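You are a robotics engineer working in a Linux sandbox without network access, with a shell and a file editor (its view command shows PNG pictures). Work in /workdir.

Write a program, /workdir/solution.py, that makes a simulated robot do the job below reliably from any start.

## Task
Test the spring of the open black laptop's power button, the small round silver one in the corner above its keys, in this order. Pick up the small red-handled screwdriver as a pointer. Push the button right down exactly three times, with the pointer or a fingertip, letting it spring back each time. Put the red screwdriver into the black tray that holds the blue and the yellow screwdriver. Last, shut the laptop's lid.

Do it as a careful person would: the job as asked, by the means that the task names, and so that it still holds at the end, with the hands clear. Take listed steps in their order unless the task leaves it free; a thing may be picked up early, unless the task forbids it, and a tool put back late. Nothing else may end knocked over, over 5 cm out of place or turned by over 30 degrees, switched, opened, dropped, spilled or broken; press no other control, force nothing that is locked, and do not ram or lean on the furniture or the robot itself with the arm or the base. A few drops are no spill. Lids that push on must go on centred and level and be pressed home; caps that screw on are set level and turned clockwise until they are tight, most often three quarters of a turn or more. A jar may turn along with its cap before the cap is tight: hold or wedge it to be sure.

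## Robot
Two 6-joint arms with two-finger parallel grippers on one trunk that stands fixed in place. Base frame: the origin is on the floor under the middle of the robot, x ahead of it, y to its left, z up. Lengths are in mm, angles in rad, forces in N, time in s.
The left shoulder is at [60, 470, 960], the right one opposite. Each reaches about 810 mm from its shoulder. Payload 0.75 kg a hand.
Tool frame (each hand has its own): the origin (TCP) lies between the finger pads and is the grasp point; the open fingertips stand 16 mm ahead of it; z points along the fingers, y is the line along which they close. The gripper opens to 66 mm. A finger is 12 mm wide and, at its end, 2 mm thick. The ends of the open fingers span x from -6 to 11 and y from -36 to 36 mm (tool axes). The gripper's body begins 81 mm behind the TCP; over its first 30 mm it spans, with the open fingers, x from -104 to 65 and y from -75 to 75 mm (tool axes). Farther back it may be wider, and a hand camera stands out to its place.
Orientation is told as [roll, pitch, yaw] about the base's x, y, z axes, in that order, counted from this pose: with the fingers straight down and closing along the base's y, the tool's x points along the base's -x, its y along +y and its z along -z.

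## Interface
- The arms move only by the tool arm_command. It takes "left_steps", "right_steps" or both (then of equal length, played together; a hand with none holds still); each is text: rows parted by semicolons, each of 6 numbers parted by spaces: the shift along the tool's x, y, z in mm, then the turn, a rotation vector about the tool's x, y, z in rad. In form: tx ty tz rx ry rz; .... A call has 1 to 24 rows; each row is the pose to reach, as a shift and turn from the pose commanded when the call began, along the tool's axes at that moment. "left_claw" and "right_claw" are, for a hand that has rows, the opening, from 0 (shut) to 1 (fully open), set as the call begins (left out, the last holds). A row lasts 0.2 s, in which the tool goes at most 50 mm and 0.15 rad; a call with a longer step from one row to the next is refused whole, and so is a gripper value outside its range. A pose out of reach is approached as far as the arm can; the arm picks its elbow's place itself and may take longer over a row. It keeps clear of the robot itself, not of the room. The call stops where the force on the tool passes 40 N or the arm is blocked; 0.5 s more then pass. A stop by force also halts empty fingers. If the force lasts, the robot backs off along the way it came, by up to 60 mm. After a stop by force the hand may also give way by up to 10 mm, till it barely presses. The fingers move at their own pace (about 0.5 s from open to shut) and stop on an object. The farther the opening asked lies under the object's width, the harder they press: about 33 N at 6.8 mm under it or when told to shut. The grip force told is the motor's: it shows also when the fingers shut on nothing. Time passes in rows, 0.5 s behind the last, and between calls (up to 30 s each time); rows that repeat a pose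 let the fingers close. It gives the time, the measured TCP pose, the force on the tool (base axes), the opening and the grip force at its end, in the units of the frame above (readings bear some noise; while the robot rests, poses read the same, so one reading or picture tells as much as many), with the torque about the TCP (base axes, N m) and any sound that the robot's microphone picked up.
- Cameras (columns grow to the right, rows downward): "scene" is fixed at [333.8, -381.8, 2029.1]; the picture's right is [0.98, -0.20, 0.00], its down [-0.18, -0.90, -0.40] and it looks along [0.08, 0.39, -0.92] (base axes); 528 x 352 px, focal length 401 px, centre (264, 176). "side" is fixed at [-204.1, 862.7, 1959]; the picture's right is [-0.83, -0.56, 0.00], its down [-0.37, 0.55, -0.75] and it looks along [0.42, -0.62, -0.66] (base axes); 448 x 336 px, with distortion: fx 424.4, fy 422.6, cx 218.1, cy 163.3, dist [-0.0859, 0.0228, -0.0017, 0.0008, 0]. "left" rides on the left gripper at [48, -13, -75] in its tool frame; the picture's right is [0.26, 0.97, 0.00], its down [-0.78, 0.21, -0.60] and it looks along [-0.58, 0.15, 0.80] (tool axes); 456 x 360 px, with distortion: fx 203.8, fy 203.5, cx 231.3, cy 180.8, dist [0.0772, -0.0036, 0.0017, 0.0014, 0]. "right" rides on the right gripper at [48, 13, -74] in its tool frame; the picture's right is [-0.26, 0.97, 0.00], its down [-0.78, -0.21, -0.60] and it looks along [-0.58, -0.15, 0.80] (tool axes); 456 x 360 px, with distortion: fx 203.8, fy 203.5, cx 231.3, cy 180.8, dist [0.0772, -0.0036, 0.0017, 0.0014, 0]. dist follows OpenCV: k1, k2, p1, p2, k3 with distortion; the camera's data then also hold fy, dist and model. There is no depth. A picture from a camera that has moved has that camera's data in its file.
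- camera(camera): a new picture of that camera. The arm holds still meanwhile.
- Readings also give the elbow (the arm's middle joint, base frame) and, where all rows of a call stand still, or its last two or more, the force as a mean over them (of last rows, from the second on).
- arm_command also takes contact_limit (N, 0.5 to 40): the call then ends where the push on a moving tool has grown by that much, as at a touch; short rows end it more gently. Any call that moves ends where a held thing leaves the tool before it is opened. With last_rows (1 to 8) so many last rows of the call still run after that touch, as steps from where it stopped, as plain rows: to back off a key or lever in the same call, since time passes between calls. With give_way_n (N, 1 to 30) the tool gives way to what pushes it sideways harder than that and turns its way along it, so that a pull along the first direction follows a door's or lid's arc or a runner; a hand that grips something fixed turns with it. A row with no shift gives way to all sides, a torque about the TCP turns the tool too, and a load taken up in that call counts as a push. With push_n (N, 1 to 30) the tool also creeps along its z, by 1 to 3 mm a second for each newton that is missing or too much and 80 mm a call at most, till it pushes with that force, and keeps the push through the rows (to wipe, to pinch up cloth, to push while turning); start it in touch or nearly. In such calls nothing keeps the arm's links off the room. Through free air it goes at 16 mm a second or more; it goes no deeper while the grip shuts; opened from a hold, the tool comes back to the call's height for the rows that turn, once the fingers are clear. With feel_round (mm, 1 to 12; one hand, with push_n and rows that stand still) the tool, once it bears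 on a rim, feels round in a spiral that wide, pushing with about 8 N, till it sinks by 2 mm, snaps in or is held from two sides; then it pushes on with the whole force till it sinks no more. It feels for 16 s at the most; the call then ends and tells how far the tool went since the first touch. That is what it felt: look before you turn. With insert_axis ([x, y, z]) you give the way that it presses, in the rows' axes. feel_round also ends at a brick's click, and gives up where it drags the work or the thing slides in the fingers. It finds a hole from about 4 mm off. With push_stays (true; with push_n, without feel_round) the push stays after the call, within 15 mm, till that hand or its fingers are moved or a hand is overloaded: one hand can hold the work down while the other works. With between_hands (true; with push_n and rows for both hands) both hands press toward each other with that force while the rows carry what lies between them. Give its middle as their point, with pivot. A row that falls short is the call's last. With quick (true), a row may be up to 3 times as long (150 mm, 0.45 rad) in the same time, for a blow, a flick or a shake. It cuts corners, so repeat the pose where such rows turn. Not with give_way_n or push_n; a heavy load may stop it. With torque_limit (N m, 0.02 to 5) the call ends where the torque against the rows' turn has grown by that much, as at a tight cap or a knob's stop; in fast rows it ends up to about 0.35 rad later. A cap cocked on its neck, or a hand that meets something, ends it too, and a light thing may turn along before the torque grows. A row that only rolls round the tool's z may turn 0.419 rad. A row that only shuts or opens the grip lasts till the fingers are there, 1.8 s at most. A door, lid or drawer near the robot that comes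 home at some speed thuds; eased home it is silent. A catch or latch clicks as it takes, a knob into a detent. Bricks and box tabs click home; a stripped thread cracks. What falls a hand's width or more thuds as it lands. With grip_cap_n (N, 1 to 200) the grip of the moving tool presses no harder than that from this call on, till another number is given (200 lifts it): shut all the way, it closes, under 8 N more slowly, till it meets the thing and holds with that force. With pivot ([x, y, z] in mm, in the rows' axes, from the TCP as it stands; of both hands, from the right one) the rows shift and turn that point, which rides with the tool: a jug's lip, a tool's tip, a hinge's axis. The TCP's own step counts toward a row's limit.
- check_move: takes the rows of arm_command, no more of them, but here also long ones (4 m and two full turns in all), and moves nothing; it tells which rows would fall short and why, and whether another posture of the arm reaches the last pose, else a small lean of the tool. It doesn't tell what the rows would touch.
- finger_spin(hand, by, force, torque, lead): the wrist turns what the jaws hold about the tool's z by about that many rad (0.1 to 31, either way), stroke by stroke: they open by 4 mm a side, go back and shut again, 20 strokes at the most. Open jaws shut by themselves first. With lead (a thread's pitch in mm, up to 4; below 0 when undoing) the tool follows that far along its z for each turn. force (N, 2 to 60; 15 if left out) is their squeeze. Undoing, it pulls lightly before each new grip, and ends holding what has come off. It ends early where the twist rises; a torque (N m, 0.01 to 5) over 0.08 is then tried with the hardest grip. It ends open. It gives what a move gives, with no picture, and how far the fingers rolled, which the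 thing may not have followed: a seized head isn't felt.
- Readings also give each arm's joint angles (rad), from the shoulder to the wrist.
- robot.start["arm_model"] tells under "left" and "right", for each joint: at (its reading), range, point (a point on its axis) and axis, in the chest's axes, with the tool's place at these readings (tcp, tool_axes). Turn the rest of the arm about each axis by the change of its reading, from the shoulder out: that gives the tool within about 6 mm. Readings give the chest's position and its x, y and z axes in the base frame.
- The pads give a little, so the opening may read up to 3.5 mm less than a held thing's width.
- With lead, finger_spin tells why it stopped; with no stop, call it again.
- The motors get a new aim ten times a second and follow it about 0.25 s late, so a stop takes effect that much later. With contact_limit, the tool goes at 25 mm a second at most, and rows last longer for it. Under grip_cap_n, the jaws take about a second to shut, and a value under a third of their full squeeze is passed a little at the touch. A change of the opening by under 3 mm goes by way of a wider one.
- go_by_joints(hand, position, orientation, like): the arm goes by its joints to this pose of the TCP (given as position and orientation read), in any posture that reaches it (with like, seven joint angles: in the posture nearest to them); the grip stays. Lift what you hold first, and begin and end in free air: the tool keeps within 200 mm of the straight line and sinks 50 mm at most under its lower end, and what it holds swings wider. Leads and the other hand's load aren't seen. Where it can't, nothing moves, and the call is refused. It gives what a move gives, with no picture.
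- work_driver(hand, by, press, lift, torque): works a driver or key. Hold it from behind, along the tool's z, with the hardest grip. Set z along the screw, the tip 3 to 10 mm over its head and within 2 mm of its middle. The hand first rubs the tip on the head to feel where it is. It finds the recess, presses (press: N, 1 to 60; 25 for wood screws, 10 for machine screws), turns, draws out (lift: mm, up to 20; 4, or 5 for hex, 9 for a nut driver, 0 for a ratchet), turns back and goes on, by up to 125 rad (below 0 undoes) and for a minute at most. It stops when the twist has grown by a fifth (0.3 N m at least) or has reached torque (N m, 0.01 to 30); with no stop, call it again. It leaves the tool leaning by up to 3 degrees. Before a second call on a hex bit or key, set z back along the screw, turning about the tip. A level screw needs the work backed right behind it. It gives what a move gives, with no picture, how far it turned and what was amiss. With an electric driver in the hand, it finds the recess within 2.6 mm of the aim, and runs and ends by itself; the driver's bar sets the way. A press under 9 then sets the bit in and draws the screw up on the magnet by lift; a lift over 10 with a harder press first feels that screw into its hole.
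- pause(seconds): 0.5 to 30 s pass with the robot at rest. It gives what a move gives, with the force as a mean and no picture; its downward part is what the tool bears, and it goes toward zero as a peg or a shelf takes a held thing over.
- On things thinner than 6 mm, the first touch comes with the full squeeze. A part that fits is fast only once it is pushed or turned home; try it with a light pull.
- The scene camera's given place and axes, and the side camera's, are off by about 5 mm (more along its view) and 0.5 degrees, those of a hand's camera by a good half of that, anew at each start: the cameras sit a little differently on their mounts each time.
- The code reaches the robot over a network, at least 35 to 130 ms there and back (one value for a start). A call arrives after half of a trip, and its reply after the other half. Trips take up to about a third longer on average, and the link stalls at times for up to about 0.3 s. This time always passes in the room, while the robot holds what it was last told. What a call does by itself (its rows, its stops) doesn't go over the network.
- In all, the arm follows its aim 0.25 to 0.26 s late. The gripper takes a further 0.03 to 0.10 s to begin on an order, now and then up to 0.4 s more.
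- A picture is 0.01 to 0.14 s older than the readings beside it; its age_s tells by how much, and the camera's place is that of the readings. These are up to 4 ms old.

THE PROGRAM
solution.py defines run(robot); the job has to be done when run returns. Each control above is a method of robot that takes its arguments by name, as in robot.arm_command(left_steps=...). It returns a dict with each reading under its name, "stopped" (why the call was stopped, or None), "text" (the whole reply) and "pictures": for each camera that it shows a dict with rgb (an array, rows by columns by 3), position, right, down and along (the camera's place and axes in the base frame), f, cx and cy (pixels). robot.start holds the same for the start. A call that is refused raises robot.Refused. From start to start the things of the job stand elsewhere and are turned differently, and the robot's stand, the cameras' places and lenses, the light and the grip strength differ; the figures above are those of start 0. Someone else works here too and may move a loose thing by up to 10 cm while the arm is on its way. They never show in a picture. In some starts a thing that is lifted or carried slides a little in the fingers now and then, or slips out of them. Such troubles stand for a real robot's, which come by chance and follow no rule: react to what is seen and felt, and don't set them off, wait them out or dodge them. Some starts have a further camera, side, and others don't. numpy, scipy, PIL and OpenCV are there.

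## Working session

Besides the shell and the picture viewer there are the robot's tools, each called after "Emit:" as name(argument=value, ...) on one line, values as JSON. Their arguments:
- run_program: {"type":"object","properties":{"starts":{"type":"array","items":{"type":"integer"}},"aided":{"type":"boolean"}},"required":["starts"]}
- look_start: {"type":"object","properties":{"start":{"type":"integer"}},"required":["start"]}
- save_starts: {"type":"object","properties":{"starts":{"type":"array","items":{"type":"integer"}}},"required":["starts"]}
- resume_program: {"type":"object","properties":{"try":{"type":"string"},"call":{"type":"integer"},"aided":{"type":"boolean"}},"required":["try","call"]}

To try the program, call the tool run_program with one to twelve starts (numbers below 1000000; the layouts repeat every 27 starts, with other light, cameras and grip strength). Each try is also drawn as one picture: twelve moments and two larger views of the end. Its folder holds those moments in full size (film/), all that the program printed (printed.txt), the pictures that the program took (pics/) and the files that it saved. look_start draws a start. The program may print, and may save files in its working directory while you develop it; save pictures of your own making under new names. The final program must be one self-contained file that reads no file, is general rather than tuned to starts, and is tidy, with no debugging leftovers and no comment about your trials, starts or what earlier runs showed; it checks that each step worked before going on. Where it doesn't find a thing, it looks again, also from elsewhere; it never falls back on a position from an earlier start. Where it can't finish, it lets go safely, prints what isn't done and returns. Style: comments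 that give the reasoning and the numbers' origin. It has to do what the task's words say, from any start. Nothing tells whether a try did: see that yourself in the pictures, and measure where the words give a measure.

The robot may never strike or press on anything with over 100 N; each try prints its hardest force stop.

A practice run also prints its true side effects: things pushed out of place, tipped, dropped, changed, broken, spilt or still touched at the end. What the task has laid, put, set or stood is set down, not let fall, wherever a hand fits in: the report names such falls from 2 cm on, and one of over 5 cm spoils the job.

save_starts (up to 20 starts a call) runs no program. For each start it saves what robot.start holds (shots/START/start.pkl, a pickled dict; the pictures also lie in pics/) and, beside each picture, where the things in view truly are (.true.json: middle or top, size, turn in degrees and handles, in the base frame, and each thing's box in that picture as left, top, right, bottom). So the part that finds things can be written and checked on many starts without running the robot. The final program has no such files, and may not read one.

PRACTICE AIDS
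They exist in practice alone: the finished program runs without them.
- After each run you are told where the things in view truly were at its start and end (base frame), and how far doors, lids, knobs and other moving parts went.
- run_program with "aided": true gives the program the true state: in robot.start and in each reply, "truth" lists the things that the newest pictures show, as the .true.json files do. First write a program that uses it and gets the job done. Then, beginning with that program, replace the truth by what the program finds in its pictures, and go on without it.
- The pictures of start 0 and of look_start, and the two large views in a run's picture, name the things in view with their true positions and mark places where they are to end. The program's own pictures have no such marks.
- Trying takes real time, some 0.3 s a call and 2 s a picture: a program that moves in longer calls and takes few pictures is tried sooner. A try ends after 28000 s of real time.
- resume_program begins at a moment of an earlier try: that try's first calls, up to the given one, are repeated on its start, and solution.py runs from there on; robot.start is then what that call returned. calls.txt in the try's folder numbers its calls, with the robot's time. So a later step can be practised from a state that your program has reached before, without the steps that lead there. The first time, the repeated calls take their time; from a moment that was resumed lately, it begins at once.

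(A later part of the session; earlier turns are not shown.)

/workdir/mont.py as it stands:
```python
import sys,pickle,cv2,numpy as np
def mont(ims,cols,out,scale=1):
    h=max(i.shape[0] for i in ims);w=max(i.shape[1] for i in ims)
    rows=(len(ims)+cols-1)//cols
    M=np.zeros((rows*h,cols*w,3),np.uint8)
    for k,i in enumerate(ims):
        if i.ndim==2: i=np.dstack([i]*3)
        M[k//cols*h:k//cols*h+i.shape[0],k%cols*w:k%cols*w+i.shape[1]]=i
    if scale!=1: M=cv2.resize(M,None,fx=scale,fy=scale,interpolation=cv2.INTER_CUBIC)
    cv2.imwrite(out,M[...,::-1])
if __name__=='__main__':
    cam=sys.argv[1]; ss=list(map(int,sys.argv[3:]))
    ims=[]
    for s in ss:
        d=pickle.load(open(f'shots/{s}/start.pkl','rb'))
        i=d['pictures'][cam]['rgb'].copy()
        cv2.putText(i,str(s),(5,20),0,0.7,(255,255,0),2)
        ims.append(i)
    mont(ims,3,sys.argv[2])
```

View /workdir/v/m2.png

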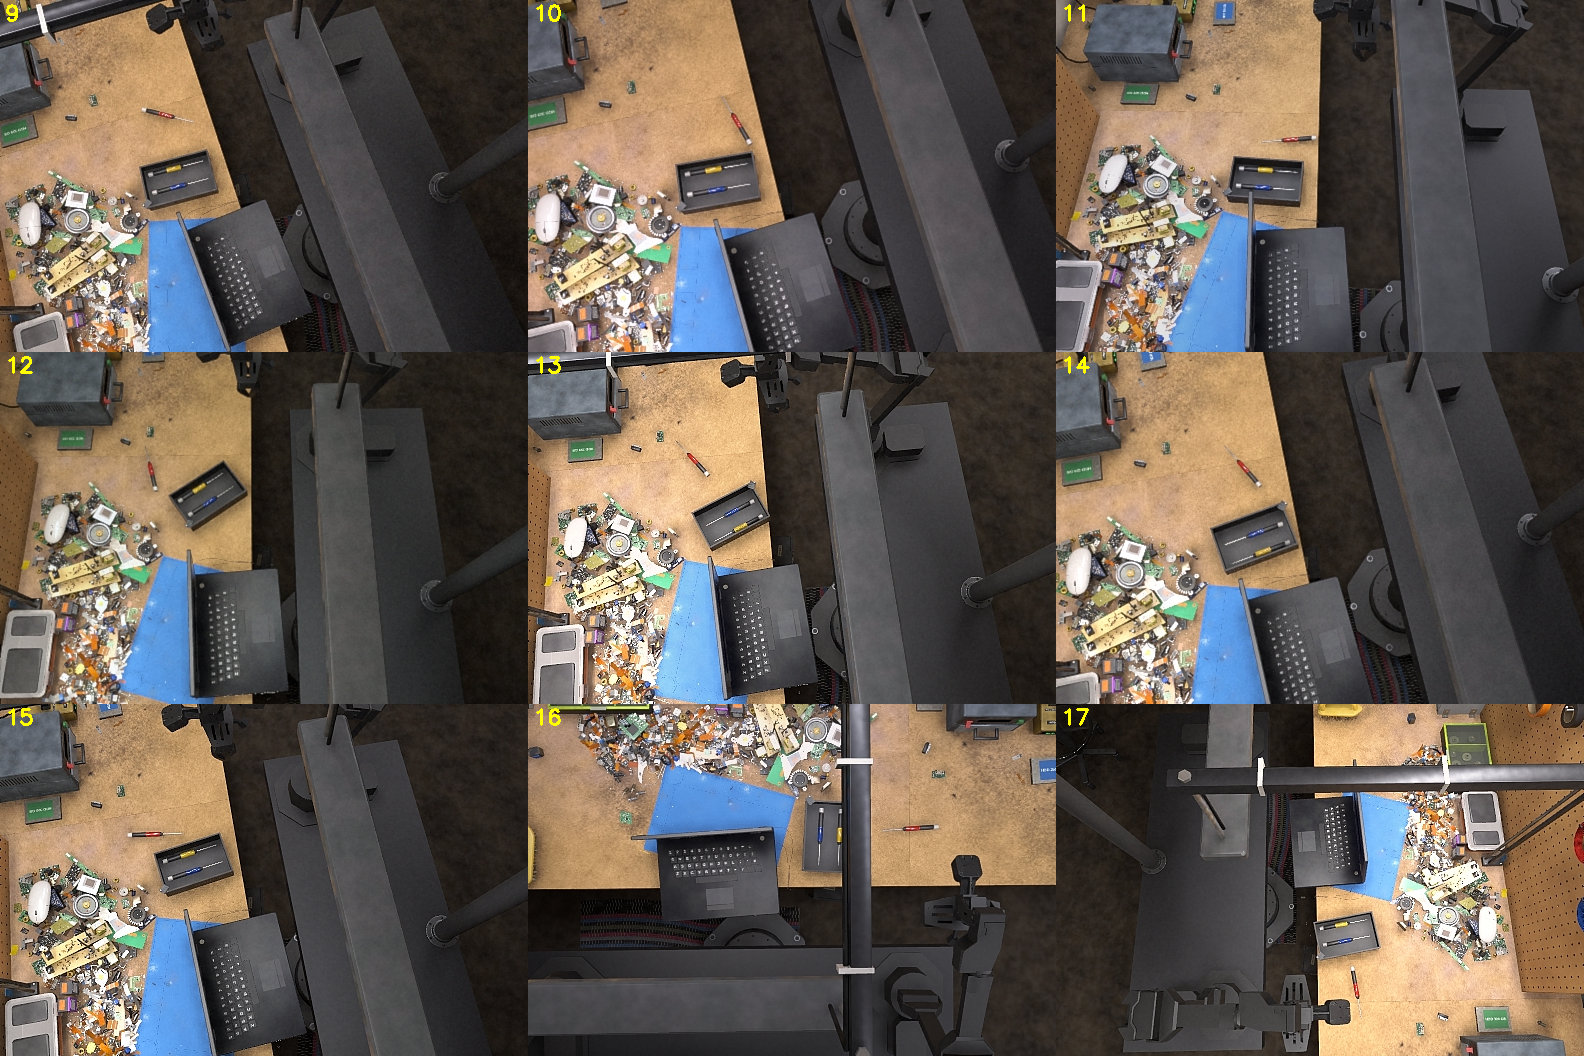

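View /workdir/v/m3.png

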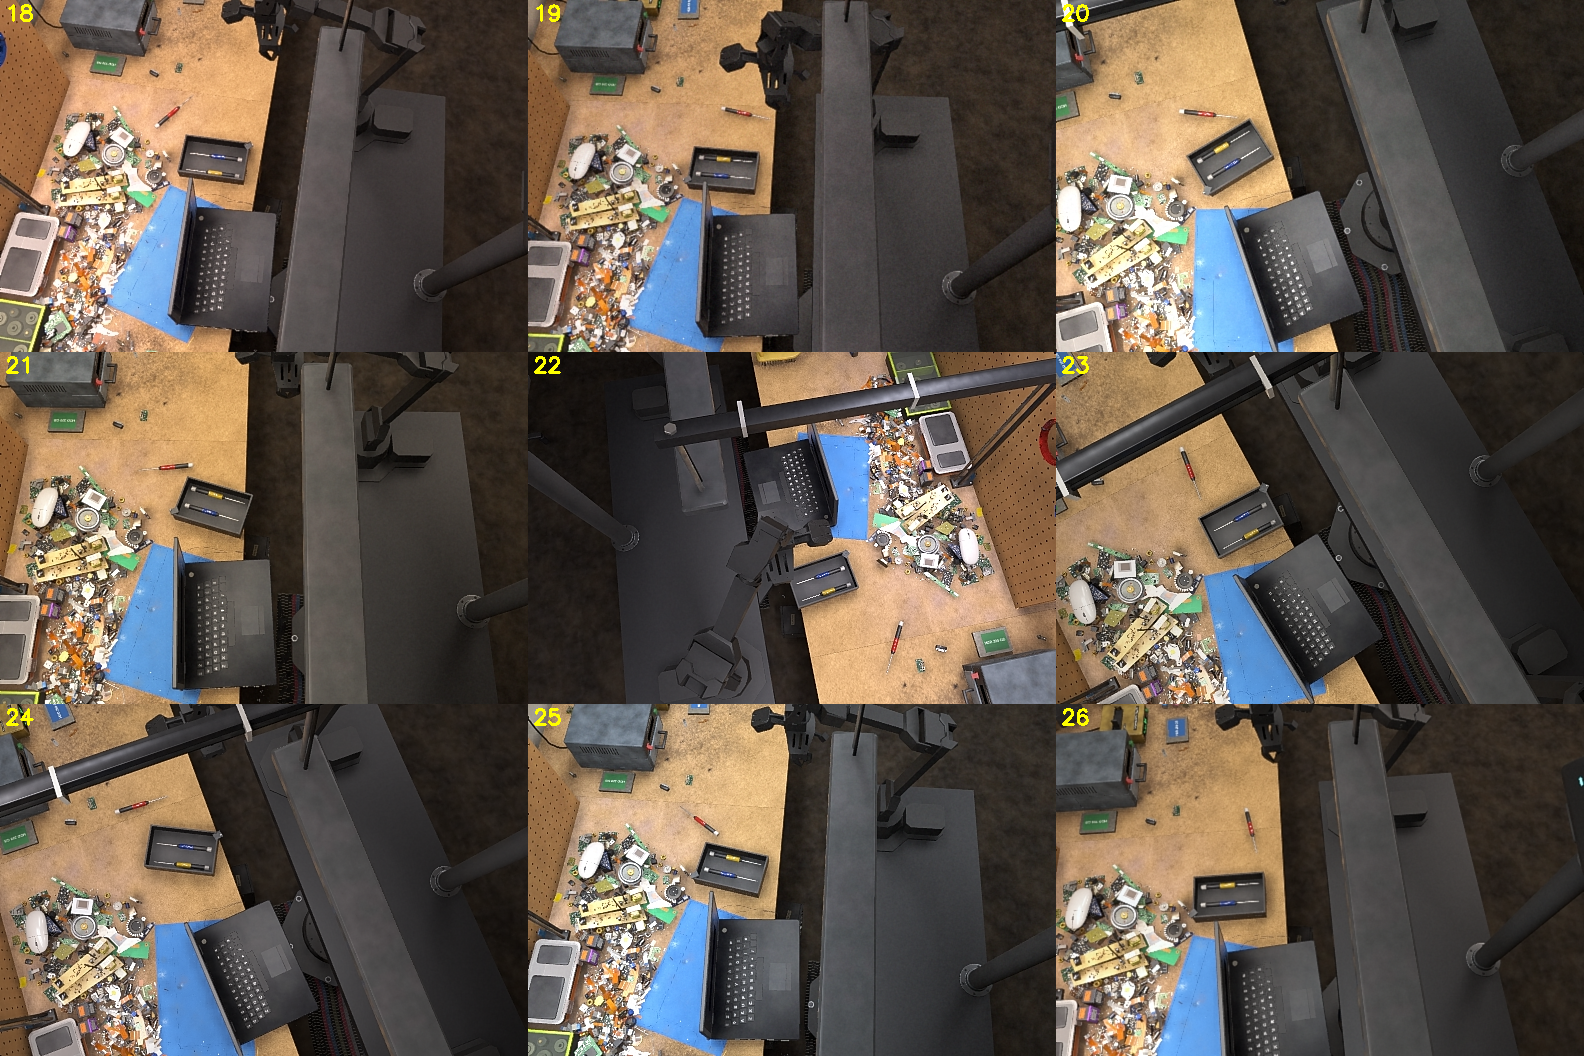

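```bash
cd /workdir; cat > summ.py <<'E'
import json,pickle,sys,glob
import numpy as np
def things(s):
    L=[]
    for f in sorted(glob.glob(f'shots/{s}/pics/*.true.json')):
        for x in json.load(open(f))['things']:
            x=dict(x);x.pop('box',None)
            if x not in L: L.append(x)
    return L
def truth(s):
    L=things(s);T={}
    for x in L:
        n=x['name']
        if n=='precision screwdriver':
            if x['centre'][2]<889: T['red']=x
            else: T.setdefault('others',[]).append(x)
        elif n=='screwdriver tray':
            T['goal' if 'top' in x else 'tray']=x
        else: T[n]=x
    return T
if __name__=='__main__':
  names=set()
  for s in range(27):
    T=truth(s);names|=set(T)
    f=lambda x:x and (x.get('centre',x.get('top'))[:2],x['yaw'])
    po=T.get('plastic offcut')
    print(s,'RED',f(T.get('red')),'GOAL',f(T.get('goal')),'TRAY',f(T.get('tray')),'piv',T['laptop lid']['pivot'][:2],'offcut',po and po['centre'])
  print(names)
  print(things(3))
E
python3 summ.py | sed 's/\.0\b//g'
python3 - <<'E'
import pickle,cv2
from mont import mont
ims=[]
for s,(x,y) in [(6,(220,20)),(6,(280,170)),(14,(130,90)),(14,(150,200))]:
    i=pickle.load(open(f'/workdir/shots/{s}/start.pkl','rb'))['pictures']['scene']['rgb']
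    ims.append(cv2.resize(i[y:y+150,x:x+150],None,fx=4,fy=4,interpolation=cv2.INTER_CUBIC))
mont(ims,2,'/workdir/v/z.png')
E
```

```text
0 RED ([631, -293], -150) GOAL ([544, -124], 95) TRAY None piv [540, 200] offcut [453, -174, 922]
1 RED ([484, -386], 138) GOAL ([482, -241], -90) TRAY ([482, -241], -93) piv [490, 50] offcut None
2 RED ([557, -410], 110) GOAL ([436, -208], 72) TRAY ([436, -208], 69) piv [490, 100] offcut [333, -219, 922]
3 RED ([669, -384], 23) GOAL ([469, -250], 110) TRAY ([469, -250], 106) piv [490, 50] offcut [394, -322, 922]
4 RED ([705, -350], 44) GOAL ([532, -191], -90) TRAY None piv [540, 100] offcut None
5 RED ([511, -337], 87) GOAL ([482, -241], -90) TRAY ([482, -241], -93) piv [490, 50] offcut None
6 RED ([508, -284], -48) GOAL ([482, -141], -90) TRAY None piv [490, 150] offcut [653, 405, 891]
7 RED ([576, -397], -35) GOAL ([432, -241], -90) TRAY ([432, -241], -93) piv [440, 50] offcut [527, -199, 922]
8 RED ([544, -474], -66) GOAL ([497, -279], -85) TRAY ([497, -279], -88) piv [540, 50] offcut [588, -229, 922]
9 RED ([460, -433], -123) GOAL ([482, -241], -90) TRAY ([482, -241], -93) piv [490, 50] offcut None
10 RED ([459, -247], 17) GOAL ([532, -91], -90) TRAY None piv [540, 200] offcut None
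11 RED ([483, -377], 97) GOAL ([532, -241], -90) TRAY ([532, -241], -93) piv [540, 50] offcut None
12 RED ([591, -378], 16) GOAL ([419, -282], -51) TRAY ([419, -282], -55) piv [440, 100] offcut [603, 355, 891]
13 RED ([558, -468], 37) GOAL ([452, -270], 117) TRAY ([452, -270], 113) piv [490, 50] offcut [387, -350, 922]
14 RED ([511, -308], 29) GOAL ([509, -101], 103) TRAY None piv [540, 200] offcut [427, -164, 922]
15 RED ([515, -396], -98) GOAL ([422, -285], -78) TRAY ([422, -285], -81) piv [440, 50] offcut [505, -224, 922]
16 RED ([504, -468], -176) GOAL ([482, -241], -90) TRAY ([482, -241], -93) piv [490, 50] offcut None
17 RED ([467, -442], 8) GOAL ([441, -272], 103) TRAY ([441, -272], 100) piv [490, 50] offcut [359, -335, 922]
18 RED ([578, -395], -35) GOAL ([428, -251], 94) TRAY ([428, -251], 90) piv [440, 50] offcut [336, -299, 922]
19 RED ([386, -486], -103) GOAL ([432, -291], -90) TRAY ([432, -291], -93) piv [440, 0] offcut [527, -249, 922]
20 RED ([546, -345], -113) GOAL ([520, -213], -71) TRAY ([520, -213], -75) piv [540, 100] offcut None
21 RED ([624, -381], 97) GOAL ([482, -260], -103) TRAY ([482, -260], -106) piv [540, 50] offcut [584, -240, 922]
22 RED ([539, -488], -31) GOAL ([376, -261], -79) TRAY ([376, -261], -82) piv [440, 50] offcut [461, -202, 922]
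23 RED ([495, -365], 173) GOAL ([437, -187], 92) TRAY ([437, -187], 89) piv [490, 100] offcut [344, -233, 922]
24 RED ([518, -496], -92) GOAL ([454, -326], 66) TRAY ([454, -326], 63) piv [490, 50] offcut [351, -326, 922]
25 RED ([600, -409], 56) GOAL ([481, -252], -96) TRAY ([481, -252], -100) piv [490, 50] offcut [580, -221, 922]
26 RED ([383, -409], -169) GOAL ([442, -205], -87) TRAY ([442, -205], -90) piv [440, 100] offcut [603, 355, 891]
{'laptop', 'plastic offcut', 'red', 'laptop lid', 'edge connector strip', 'vice jaw', 'spray bottle trigger', 'coax socket', 'scrubbing brush', 'antenna lead', 'board fragment', 'spray bottle', 'goal', 'tray', 'others', 'shielded socket', 'salvaged transformer', 'memory board', 'vice screw bar'}
[{'name': 'precision screwdriver', 'centre': [669, -384, 887], 'size': [13, 154, 13], 'yaw': 23, 'tilt': 0, 'foot_top_z': [880, 893]}, {'name': 'screwdriver tray', 'top': [469, -250, 884], 'size': [104, 174], 'yaw': 110}, {'name': 'laptop lid', 'centre': [483, 50, 1017], 'handles': [[475, 49, 1127]], 'moves': 'turns', 'axis': [-0.06, 1, 0], 'pivot': [490, 50, 910], 'now': 85.3, 'shut_open': [0, 120]}, {'name': 'scrubbing brush', 'centre': [447, 550, 922], 'size': [163, 63, 84], 'yaw': 0, 'tilt': 0, 'foot_top_z': [880, 964], 'handles': [[437, 550, 955]]}, {'name': 'plastic offcut', 'centre': [394, -322, 922], 'size': [22, 17, 5], 'yaw': 55, 'tilt': 0, 'foot_top_z': [919, 924]}, {'name': 'vice jaw', 'centre': [360, 740, 950], 'moves': 'slides', 'axis': [-1, 0, 0], 'now': 0, 'shut_open': [0, 80]}, {'name': 'vice screw bar', 'centre': [285, 740, 926], 'handles': [[283, 740, 926]], 'moves': 'turns', 'axis': [-1, 0, 0], 'pivot': [301, 740, 926], 'now': 0, 'shut_open': [0, -200]}, {'name': 'precision screwdriver', 'centre': [473, -263, 891], 'size':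 [13, 154, 13], 'yaw': 106, 'tilt': 0, 'foot_top_z': [884, 897]}, {'name': 'screwdriver tray', 'centre': [469, -250, 900], 'size': [116, 186, 40], 'yaw': 106, 'tilt': 0, 'foot_top_z': [880, 919]}, {'name': 'precision screwdriver', 'centre': [458, -214, 891], 'size': [13, 154, 13], 'yaw': 106, 'tilt': 0, 'foot_top_z': [884, 897]}, {'name': 'edge connector strip', 'centre': [448, 241, 881], 'size': [31, 4, 2], 'yaw': -114, 'tilt': 0, 'foot_top_z': [880, 882]}, {'name': 'antenna lead', 'centre': [392, -137, 870], 'corners': [[462, -125, 884], [471, -108, 891], [344, -139, 868], [344, -139, 868]], 'top_z': 891}]
```

View /workdir/v/z.png

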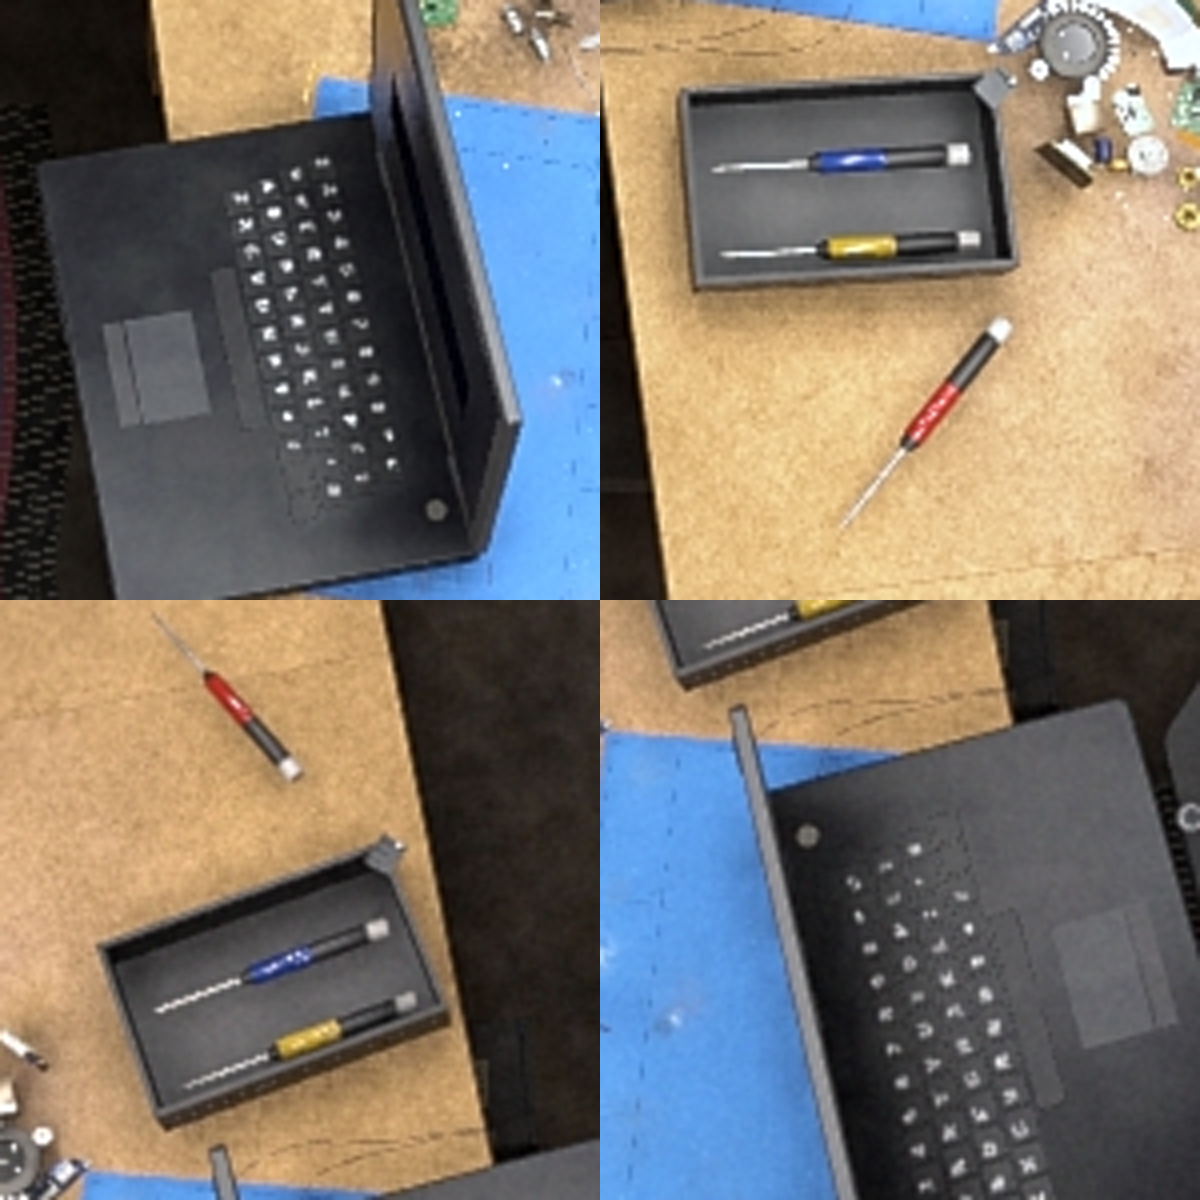

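```bash
cd /workdir; python3 mont.py side v/m1.png 1 2 3 6 19 22; python3 - <<'E'
import pickle,cv2
from mont import mont
ims=[]
for s,c in [(1,'right'),(19,'right'),(22,'right'),(1,'left'),(10,'left'),(6,'left')]:
    i=pickle.load(open(f'/workdir/shots/{s}/start.pkl','rb'))['pictures'][c]
    print({k:v for k,v in i.items() if k in('f','fy','cx','cy','dist')})
    ims.append(i['rgb'])
mont(ims,3,'/workdir/v/z.png')
for s in range(8):
    d=pickle.load(open(f'/workdir/shots/{s}/start.pkl','rb'))
    i=d['pictures']['side'];print(i['position'],i['along'],i['f'])
E
```

```text
{'f': 203.8, 'cx': 231.3, 'cy': 180.8, 'fy': 203.5, 'dist': array([ 0.0772, -0.0036,  0.0017,  0.0014,  0.    ])}
{'f': 203.8, 'cx': 231.3, 'cy': 180.8, 'fy': 203.5, 'dist': array([ 0.0772, -0.0036,  0.0017,  0.0014,  0.    ])}
{'f': 203.8, 'cx': 231.3, 'cy': 180.8, 'fy': 203.5, 'dist': array([ 0.0772, -0.0036,  0.0017,  0.0014,  0.    ])}
{'f': 203.8, 'cx': 231.3, 'cy': 180.8, 'fy': 203.5, 'dist': array([ 0.0772, -0.0036,  0.0017,  0.0014,  0.    ])}
{'f': 203.8, 'cx': 231.3, 'cy': 180.8, 'fy': 203.5, 'dist': array([ 0.0772, -0.0036,  0.0017,  0.0014,  0.    ])}
{'f': 203.8, 'cx': 231.3, 'cy': 180.8, 'fy': 203.5, 'dist': array([ 0.0772, -0.0036,  0.0017,  0.0014,  0.    ])}
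[-204.1  862.7 1959. ] [ 0.4191 -0.6222 -0.6612] 424.4
[-166.4 -359.3 1952. ] [ 0.5489  0.2839 -0.7862] 424.4
[-477. -702. 2010.] [ 0.5911  0.4652 -0.6589] 424.4
[-286.4 -772.7 2118.8] [ 0.5043  0.494  -0.7083] 424.4
[-126.6 -387.8 1919.3] [ 0.5757  0.3432 -0.7421] 424.4
[-139.1 -500.5 1807.6] [ 0.5005  0.4723 -0.7256] 424.4
[-142.9  578.8 1732.4] [ 0.5253 -0.536  -0.6609] 424.4
[-190.2 -375.9 1992. ] [ 0.5178  0.3157 -0.7951] 423.4
```

View /workdir/v/m1.png

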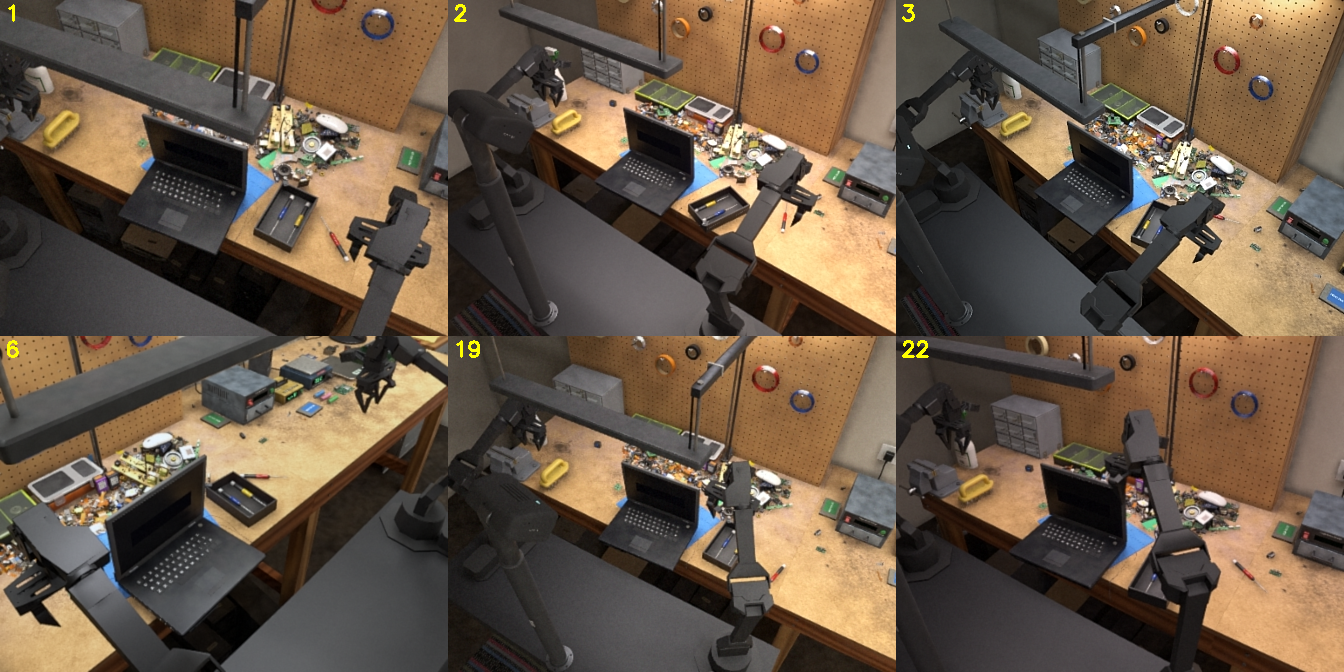

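View /workdir/v/z.png

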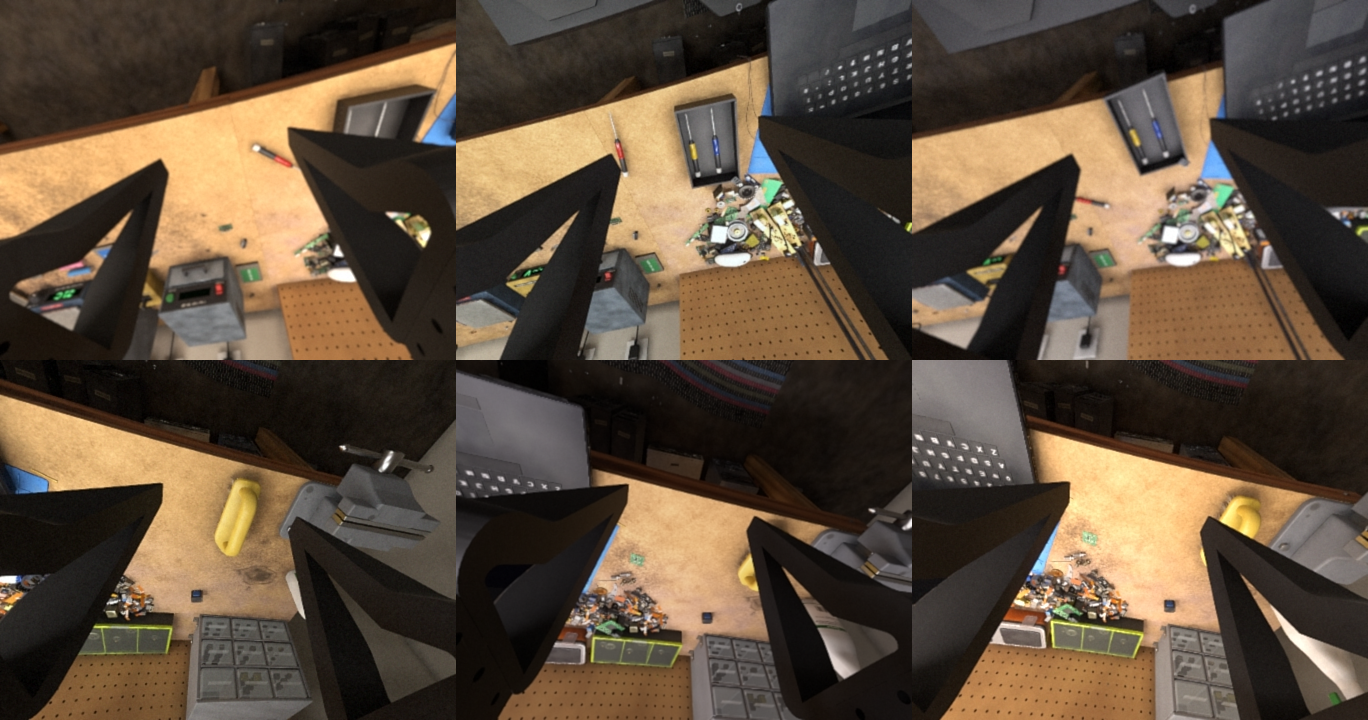

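```bash
cd /workdir; cat > geo.py <<'E'
import numpy as np,cv2,pickle
def K(p): return np.array([[p['f'],0,p['cx']],[0,p.get('fy',p['f']),p['cy']],[0,0,1.]])
def D(p): return np.array(p.get('dist',[0,0,0,0,0]),float)
def Rc(p): return np.array([p['right'],p['down'],p['along']],float).T
def ray(p,uv):
    n=cv2.undistortPoints(np.array(uv,float).reshape(-1,1,2),K(p),D(p)).reshape(-1,2)
    d=np.c_[n,np.ones(len(n))]@Rc(p).T
    return d/np.linalg.norm(d,axis=1)[:,None]
def tri(obs):
    A=np.zeros((3,3));b=np.zeros(3)
    for p,uv in obs:
        d=ray(p,uv)[0];M=np.eye(3)-np.outer(d,d);A+=M;b+=M@np.array(p['position'])
    return np.linalg.solve(A,b)
def plane(p,uv,z):
    d=ray(p,uv);o=np.array(p['position'])
    return o+d*((z-o[2])/d[:,2])[:,None]
def start(s): return pickle.load(open(f'/workdir/shots/{s}/start.pkl','rb'))
E
python3 - <<'E'
from geo import *
d=start(3)['pictures']
print(tri([(d['scene'],(341,38)),(d['side'],(187,104))]))
print(tri([(d['scene'],(365,16)),(d['side'],(178,114))]),tri([(d['scene'],(320,23)),(d['side'],(203,101))]))
d=start(6)['pictures']
print(plane(d['scene'],[(329,147.5)],906), plane(d['scene'],[(230,60),(339,158),(312,48)],905))
d=start(14)['pictures']
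print(plane(d['scene'],[(201.5,258.5)],906))
import cv2
for s in range(0,40,1):
    d=start(s)
    for h in('left','right'):
        m=d['arm_model'][h]
        if s in (19,22) and h=='right': print(m)
E
```

```text
[ 209.43120265 -191.10237561 1543.51247372]
[ 166.63815008 -217.0746457  1555.36794252] [ 238.37294634 -215.1091635  1549.64828029]
[[470.76099598  26.78407161 906.        ]] [[256.4088905  291.02281982 905.        ]
 [490.68868566  -2.16311079 905.        ]
 [469.55562328 300.32037274 905.        ]]
[[541.65637827  78.46484557 906.        ]]
{'at': [0.62238, -0.1309, 0.0, 1.09293, -0.00052, 2.18742, 0.62169], 'range': [[-3.05433, 3.05433], [-1.81514, 1.22173], [0.0, 0.0], [0.03491, 3.10669], [-3.05433, 3.05433], [-1.8326, 2.19911], [-3.05433, 3.05433]], 'point': [[60.0, -470.0, -48.1], [60.0, -470.0, 0.0], [60.0, -470.0, 0.0], [76.2, -458.4, 305.2], [209.5, -362.7, 419.6], [276.1, -314.9, 476.7], [275.5, -315.4, 372.0]], 'axis': [[0.0, 0.0, 1.0], [-0.583, 0.8125, 0.0], [0.0, 0.0, 0.0], [-0.583, 0.8125, 0.0], [0.6665, 0.4783, 0.5718], [-0.5828, 0.8126, -0.0004], [-0.0062, -0.0049, -1.0]], 'slides': [False, False, False, False, False, False, False], 'tcp': [275.0, -315.9, 277.0], 'tool_axes': [[-1.0, 0.0003, 0.0054], [0.0003, 1.0, -0.0049], [-0.0054, -0.0049, -1.0]]}
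{'at': [0.85539, -0.03491, 0.0, 0.9903, 0.00017, 2.19196, 0.85451], 'range': [[-3.05433, 3.05433], [-1.81514, 1.22173], [0.0, 0.0], [0.03491, 3.10669], [-3.05433, 3.05433], [-1.8326, 2.19911], [-3.05433, 3.05433]], 'point': [[60.0, -470.0, -48.0], [60.0, -470.0, 0.0], [60.0, -470.0, 0.0], [92.2, -433.0, 301.9], [199.3, -309.7, 417.3], [252.9, -248.1, 475.1], [252.5, -248.5, 370.3]], 'axis': [[0.0, 0.0, 1.0], [-0.7548, 0.656, 0.0], [0.0, 0.0, 0.0], [-0.7548, 0.656, 0.0], [0.5357, 0.6163, 0.5772], [-0.7549, 0.6559, 0.0002], [-0.0039, -0.0042, -1.0]], 'slides': [False, False, False, False, False, False, False], 'tcp': [252.2, -248.9, 275.3], 'tool_axes': [[-1.0, -0.0002, 0.0031], [-0.0002, 1.0, -0.0042], [-0.0031, -0.0042, -1.0]]}
```

```bash
cd /workdir; mkdir -p dev; cat > dev/lib0.py <<'E'
import numpy as np, cv2, pickle, time
from scipy.spatial.transform import Rotation as Rot
DOWN=np.diag([-1.,1,-1])
def rpy(r,p,y): return Rot.from_euler('xyz',[r,p,y]).as_matrix()@DOWN
def rv(v): return Rot.from_rotvec(v).as_matrix()
class Dev:
    def __init__(s,robot):
        s.r=robot; s.last=robot.start; s.log=[('start',{},robot.start)]
    def call(s,name,**kw):
        o=getattr(s.r,name)(**kw)
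        if 'right_position' in o: s.last=o
        s.log.append((name,kw,o)); return o
    def pose(s,h):
        return np.array(s.last[h+'_position'],float), rpy(*s.last[h+'_orientation'])
    def show(s,h,tag=''):
        o=s.last
        print(len(s.log)-1,tag,'t',o['clock'],o[h+'_position'],o[h+'_orientation'],'F',o[h+'_force'],'gap',o[h+'_finger_gap'],o[h+'_gripper_force'],o['stopped'] or '', [l for l in o['text'].split('\n') if 'sound' in l.lower() or 'hear' in l.lower()] or '')
    def rows(s,h,rows,claw=None,**kw):
        a={h+'_steps':'; '.join(' '.join('%.4f'%x for x in r) for r in rows)}
        if claw is not None: a[h+'_claw']=claw
        return s.call('arm_command',**a,**kw)
    def move(s,h,p=None,R=None,step=30,astep=0.12,claw=None,hold=1,**kw):
        p0,R0=s.pose(h)
        p=p0 if p is None else np.array(p,float); R=R0 if R is None else R
        d=R0.T@(p-p0); w=Rot.from_matrix(R0.T@R).as_rotvec()
        n=max(1,int(np.ceil(max(np.linalg.norm(d)/step,np.linalg.norm(w)/astep))))
        if n+hold>24:
            f=20/n
            s.rows(h,[np.r_[d,w]*k/n for k in range(1,21)],claw,**kw)
            return s.move(h,p,R,step,astep,claw,hold,**kw)
        return s.rows(h,[np.r_[d,w]*min(k/n,1) for k in range(1,n+1+hold)],claw,**kw)
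    def pic(s,c): 
        o=s.call('camera',camera=c); return o['pictures'][c]
    def truth(s,name):
        return [t for t in s.r.start['truth'] if t['name']==name]
    def save(s):
        pickle.dump(s.log,open('log.pkl','wb'))
E
cat > dev/e1.py <<'E'
def run(robot):
    d=Dev(robot)
    try:
        print(robot.start['truth'])
        h='right'
        o=d.move(h,[480,-300,1100],rpy(0,0,0)); d.show(h); print(o['text'], list(o), list(o['pictures']))
        d.move(h,[480,-300,1100],rpy(0,0,0)); d.show(h)
        d.pic(h); print(d.log[-1][2]['text'],list(d.log[-1][2]))
        # laptop from the front right
        d.move(h,[400,-60,1100],rpy(0,0,0.7)); d.show(h); d.pic(h)
        d.move(h,[380,60,1050],rpy(0,0,0.0)); d.show(h); d.pic(h)
        d.move(h,[360,100,980],rpy(0,0,0.0)); d.show(h); d.pic(h)
        d.move(h,[470,30,990],rpy(0,-0.6,1.1),claw=0); d.show(h); d.pic(h)
        d.move(h,[510,62,935],rpy(0,-0.7,1.1),claw=0); d.show(h); d.pic(h)
        l='left'
        d.move(l,[330,300,1050],rpy(0,-0.7,-1.0)); d.show(l); d.pic(l)
        d.move(l,[330,200,1000],rpy(0,-0.8,-0.8)); d.show(l); d.pic(l)
        d.pic('side');d.pic('scene')
    finally:
        d.save()
E
cat dev/lib0.py dev/e1.py > solution.py
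```

```text
(no output)
```

Emit:
run_program(starts=[0], aided=true)

```text
start 0: the program ran to its end; ended at 16 s after 19 calls; force stops 0; side effects: laptop lid is still touched; picture: runs/003_start0/film.png
truly, at the start (base frame, mm): precision screwdriver middle [631.0, -293.0, 887.0], turned -150.0 degrees; screwdriver tray top [544.0, -124.0, 884.0], turned 95.0 degrees; laptop lid middle [533.0, 200.0, 1017.0], turned to 85.3 degrees (shut 0.0, open 120.0); edge connector strip middle [498.0, 391.0, 881.0], turned -114.0 degrees; scrubbing brush middle [497.0, 700.0, 922.0], turned 0.0 degrees; memory board middle [589.0, 441.0, 881.0], turned 2.0 degrees; laptop middle [434.0, 193.0, 894.0], turned -86.0 degrees; plastic offcut middle [453.0, -174.0, 922.0], turned 40.0 degrees; coax socket middle [638.0, 420.0, 885.0], turned -76.0 degrees
truly, at the end (base frame, mm): precision screwdriver middle [631.0, -293.0, 887.0], turned -150.0 degrees; laptop power button middle [530.0, 77.0, 906.0], slid to -0.0 (shut 0.0, open 1.0); screwdriver tray top [544.0, -124.0, 884.0], turned 95.0 degrees; laptop lid middle [547.0, 201.0, 1017.0], turned to 92.5 degrees (shut 0.0, open 120.0); antenna lead middle [463.0, 8.0, 868.0]; antenna lead middle [442.0, 13.0, 870.0]; precision screwdriver middle [543.0, -86.0, 891.0], turned 92.0 degrees; laptop middle [434.0, 193.0, 894.0], turned -86.0 degrees; repair mat middle [573.0, 191.0, 881.0], turned -106.0 degrees; switch board middle [665.0, -7.0, 884.0], turned -146.0 degrees; screwdriver tray middle [544.0, -124.0, 900.0], turned 91.0 degrees; spindle motor middle [684.0, -24.0, 891.0], turned -90.0 degrees; precision screwdriver middle [544.0, -138.0, 891.0], turned 92.0 degrees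; plastic offcut middle [710.0, 70.0, 884.0], turned -89.0 degrees; tuner can middle [685.0, -66.0, 888.0], turned -86.0 degrees; board fragment middle [667.0, -93.0, 896.0], turned 131.0 degrees
truly, parts that move: laptop lid turns from 0 (shut) to 120 (open) degrees: 85.3 at the start, 85.3 to 92.5 on the way, 92.5 at the end; disk eraser switch turns from -22 (shut) to 22 (open) degrees: -22 at the start, -22 to -22 on the way, -22 at the end; laptop power button slides from 0 (shut) to 1 (open) mm: -0 at the start, -0 to -0 on the way, -0 at the end
0, 882.0]}, {'name': 'laptop', 'centre': [434.0, 193.0, 894.0], 'size': [310.0, 224.0, 22.0], 'yaw': -86.0, 'tilt': 0, 'foot_top_z': [883.0, 905.0]}, {'name': 'plastic offcut', 'centre': [453.0, -174.0, 922.0], 'size': [22.0, 17.0, 5.0], 'yaw': 40.0, 'tilt': 0, 'foot_top_z': [919.0, 924.0]}, {'name': 'coax socket', 'centre': [638.0, 420.0, 885.0], 'size': [22.0, 10.0, 11.0], 'yaw': -76.0, 'tilt': 0, 'foot_top_z': [880.0, 891.0]}]
1  t 2.6 [479.3, -301.6, 1100.0] [-0.005, 0.005, 0.003] F [-22.4, -10.1, -15.0] gap 66.0 0.0  
clock: 2.6
left_position: [300.3, 470.5, 1158.0]
left_orientation: [0.0, 0.009, 0.0]
left_force: [-1.6, -1.0, -1.0]
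left_torque: [0.07, -0.3, 0.04]
left_finger_gap: 66.0
left_gripper_force: 0.1
left_joint angles: [-0.003, -0.335, 0.0, 1.585, 0.0, 1.901, -0.003]
left_elbow: [17.0, 470.1, 1263.0]
right_position: [479.3, -301.6, 1100.0]
right_orientation: [-0.005, 0.005, 0.003]
right_force: [-22.4, -10.1, -15.0]
right_torque: [0.17, -0.24, 0.07]
right_finger_gap: 66.0
right_gripper_force: 0.0
right_joint angles: [0.382, 0.372, 0.0, 0.923, -0.002, 1.854, 0.379]
right_elbow: [213.0, -408.9, 1218.0]
right joints allow a turn about the tool's z of: [2.618, -3.316]
chest position: [-0.1, -0.2, 960.0]
chest axes: [[1.0, 0.0, 0.0], [0.0, 1.0, 0.0], [0.0, 0.0, 1.0]] ['stopped', 'text', 'clock', 'left_position', 'left_orientation', 'left_force', 'left_torque', 'left_finger_gap', 'left_gripper_force', 'left_joint angles', 'left_elbow', 'right_position', 'right_orientation', 'right_force', 'right_torque', 'right_finger_gap', 'right_gripper_force', 'right_joint angles', 'right_elbow', "right joints allow a turn about the tool's z of", 'chest position', 'chest axes', 'truth', 'pictures'] []
2  t 3.5 [480.3, -300.3, 1099.9] [0.0, 0.0, -0.005] F [-4.5, -2.4, -0.2] gap 66.0 0.1  
taken ['stopped', 'text', 'taken', 'truth', 'pictures']
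4  t 5.5 [420.8, -121.6, 1098.1] [-0.007, 0.0, 0.511] F [-12.1, -12.7, -8.2] gap 66.0 0.1  
6  t 6.3 [417.9, -114.6, 1094.4] [-0.009, 0.0, 0.492] F [-7.2, -9.3, -4.1] gap 66.0 0.0  
8  t 7.3 [411.9, -101.4, 1086.8] [-0.009, 0.0, 0.459] F [-3.7, -5.1, 1.1] gap 66.0 0.1  
10  t 9.7 [470.4, 32.7, 992.5] [-0.009, -0.606, 1.1] F [3.9, 4.3, 6.5] gap 0.0 26.1  
12  t 11.1 [506.9, 62.0, 928.2] [0.005, -0.686, 1.105] F [-24.4, -24.6, -1.7] gap 0.0 25.4  
14  t 14.1 [330.7, 301.7, 1053.5] [0.021, -0.702, -1.011] F [0.2, 1.8, 6.8] gap 66.0 0.0  
16  t 15.7 [330.0, 199.5, 1000.5] [-0.009, -0.798, -0.794] F [0.6, 2.1, 6.7] gap 66.0 0.1
```

```bash
cd /workdir; ls runs/003_start0 runs/003_start0/pics; cat runs/003_start0/calls.txt | cut -c1-200; python3 - <<'E'
import pickle
from mont import mont
L=pickle.load(open('runs/003_start0/log.pkl','rb'))
for k in (4,6,8,12):
    print(k,[l for l in L[k][2]['text'].split('\n') if not l.startswith(('left','chest'))])
ims=[p['rgb'] for n,kw,o in L[1:] for p in o['pictures'].values()]
mont(ims[:9],3,'v/z.png')
print([t for t in L[13][2]['truth'] if 'lap' in t['name']])
E
```

```text
runs/003_start0:
calls.txt
film
film.png
log.pkl
pics
printed.txt
solution.py

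runs/003_start0/pics:
000_left.json
000_left.png
000_right.json
000_right.png
000_scene.json
000_scene.png
000_side.json
000_side.png
003_right.json
003_right.png
006_right.json
006_right.png
008_right.json
008_right.png
010_right.json
010_right.png
012_right.json
012_right.png
015_right.json
015_right.png
017_left.json
017_left.png
019_left.json
019_left.png
020_side.json
020_side.png
021_scene.json
021_scene.png
1 2.6 s arm_command
2 3.5 s arm_command
3 3.6 s camera
4 5.5 s arm_command
5 5.6 s camera
6 6.3 s arm_command
7 6.4 s camera
8 7.3 s arm_command
9 7.4 s camera
10 9.7 s arm_command
11 9.8 s camera
12 11.1 s arm_command
13 11.2 s camera
14 14.1 s arm_command
15 14.2 s camera
16 15.7 s arm_command
17 15.8 s camera
18 15.8 s camera
19 15.9 s camera
4 ['clock: 5.5', 'right_position: [420.8, -121.6, 1098.1]', 'right_orientation: [-0.007, 0.0, 0.511]', 'right_force: [-12.1, -12.7, -8.2]', 'right_torque: [0.25, -0.15, 0.05]', 'right_finger_gap: 66.0', 'right_gripper_force: 0.1', 'right_joint angles: [0.77, 0.73, 0.0, 0.302, -0.007, 2.112, 0.255]', 'right_elbow: [234.9, -300.1, 1144.0]', 'right hand out of reach, approached as far as the arm can: row 7 (row 7: the arm is stretched; short by 10.0 mm and 0.017 rad)', "right joints allow a turn about the tool's z of: [2.793, -3.316]"]
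6 ['clock: 6.3', 'right_position: [417.9, -114.6, 1094.4]', 'right_orientation: [-0.009, 0.0, 0.492]', 'right_force: [-7.2, -9.3, -4.1]', 'right_torque: [0.27, -0.08, 0.13]', 'right_finger_gap: 66.0', 'right_gripper_force: 0.0', 'right_joint angles: [0.785, 0.761, 0.0, 0.257, -0.009, 2.128, 0.286]', 'right_elbow: [236.9, -293.1, 1135.9]', 'right hand out of reach, approached as far as the arm can: row 1 (row 1: the arm is stretched; short by 19.0 mm and 0.052 rad)', "right joints allow a turn about the tool's z of: [2.618, -3.316]"]
8 ['clock: 7.3', 'right_position: [411.9, -101.4, 1086.8]', 'right_orientation: [-0.009, 0.0, 0.459]', 'right_force: [-3.7, -5.1, 1.1]', 'right_torque: [-0.28, 0.19, 0.01]', 'right_finger_gap: 66.0', 'right_gripper_force: 0.1', 'right_joint angles: [0.812, 0.792, 0.0, 0.225, -0.009, 2.129, 0.347]', 'right_elbow: [235.9, -285.0, 1127.9]', 'right hand out of reach, approached as far as the arm can: row 1 (row 1: the arm is stretched; short by 10.0 mm and 0.017 rad)', "right joints allow a turn about the tool's z of: [2.618, -3.316]"]
12 ['clock: 11.1', 'right_position: [506.9, 62.0, 928.2]', 'right_orientation: [0.005, -0.686, 1.105]', 'right_force: [-24.4, -24.6, -1.7]', 'right_torque: [-0.14, -0.18, 0.0]', 'right_finger_gap: 0.0', 'right_gripper_force: 25.4', 'right_joint angles: [0.819, 0.908, 0.0, 0.712, 0.243, 0.871, -0.382]', 'right_elbow: [247.0, -270.0, 1098.1]', "right joints allow a turn about the tool's z of: [3.316, -2.618]"]
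[{'name': 'laptop lid', 'centre': [547.0, 201.0, 1017.0], 'handles': [[552.0, 201.0, 1128.0]], 'moves': 'turns', 'axis': [-0.06, 1.0, 0.0], 'pivot': [540.0, 200.0, 910.0], 'now': 92.4, 'shut_open': [0.0, 120.0]}, {'name': 'laptop', 'centre': [434.0, 193.0, 894.0], 'size': [310.0, 224.0, 22.0], 'yaw': -86.0, 'tilt': 0, 'foot_top_z': [883.0, 905.0]}]
```

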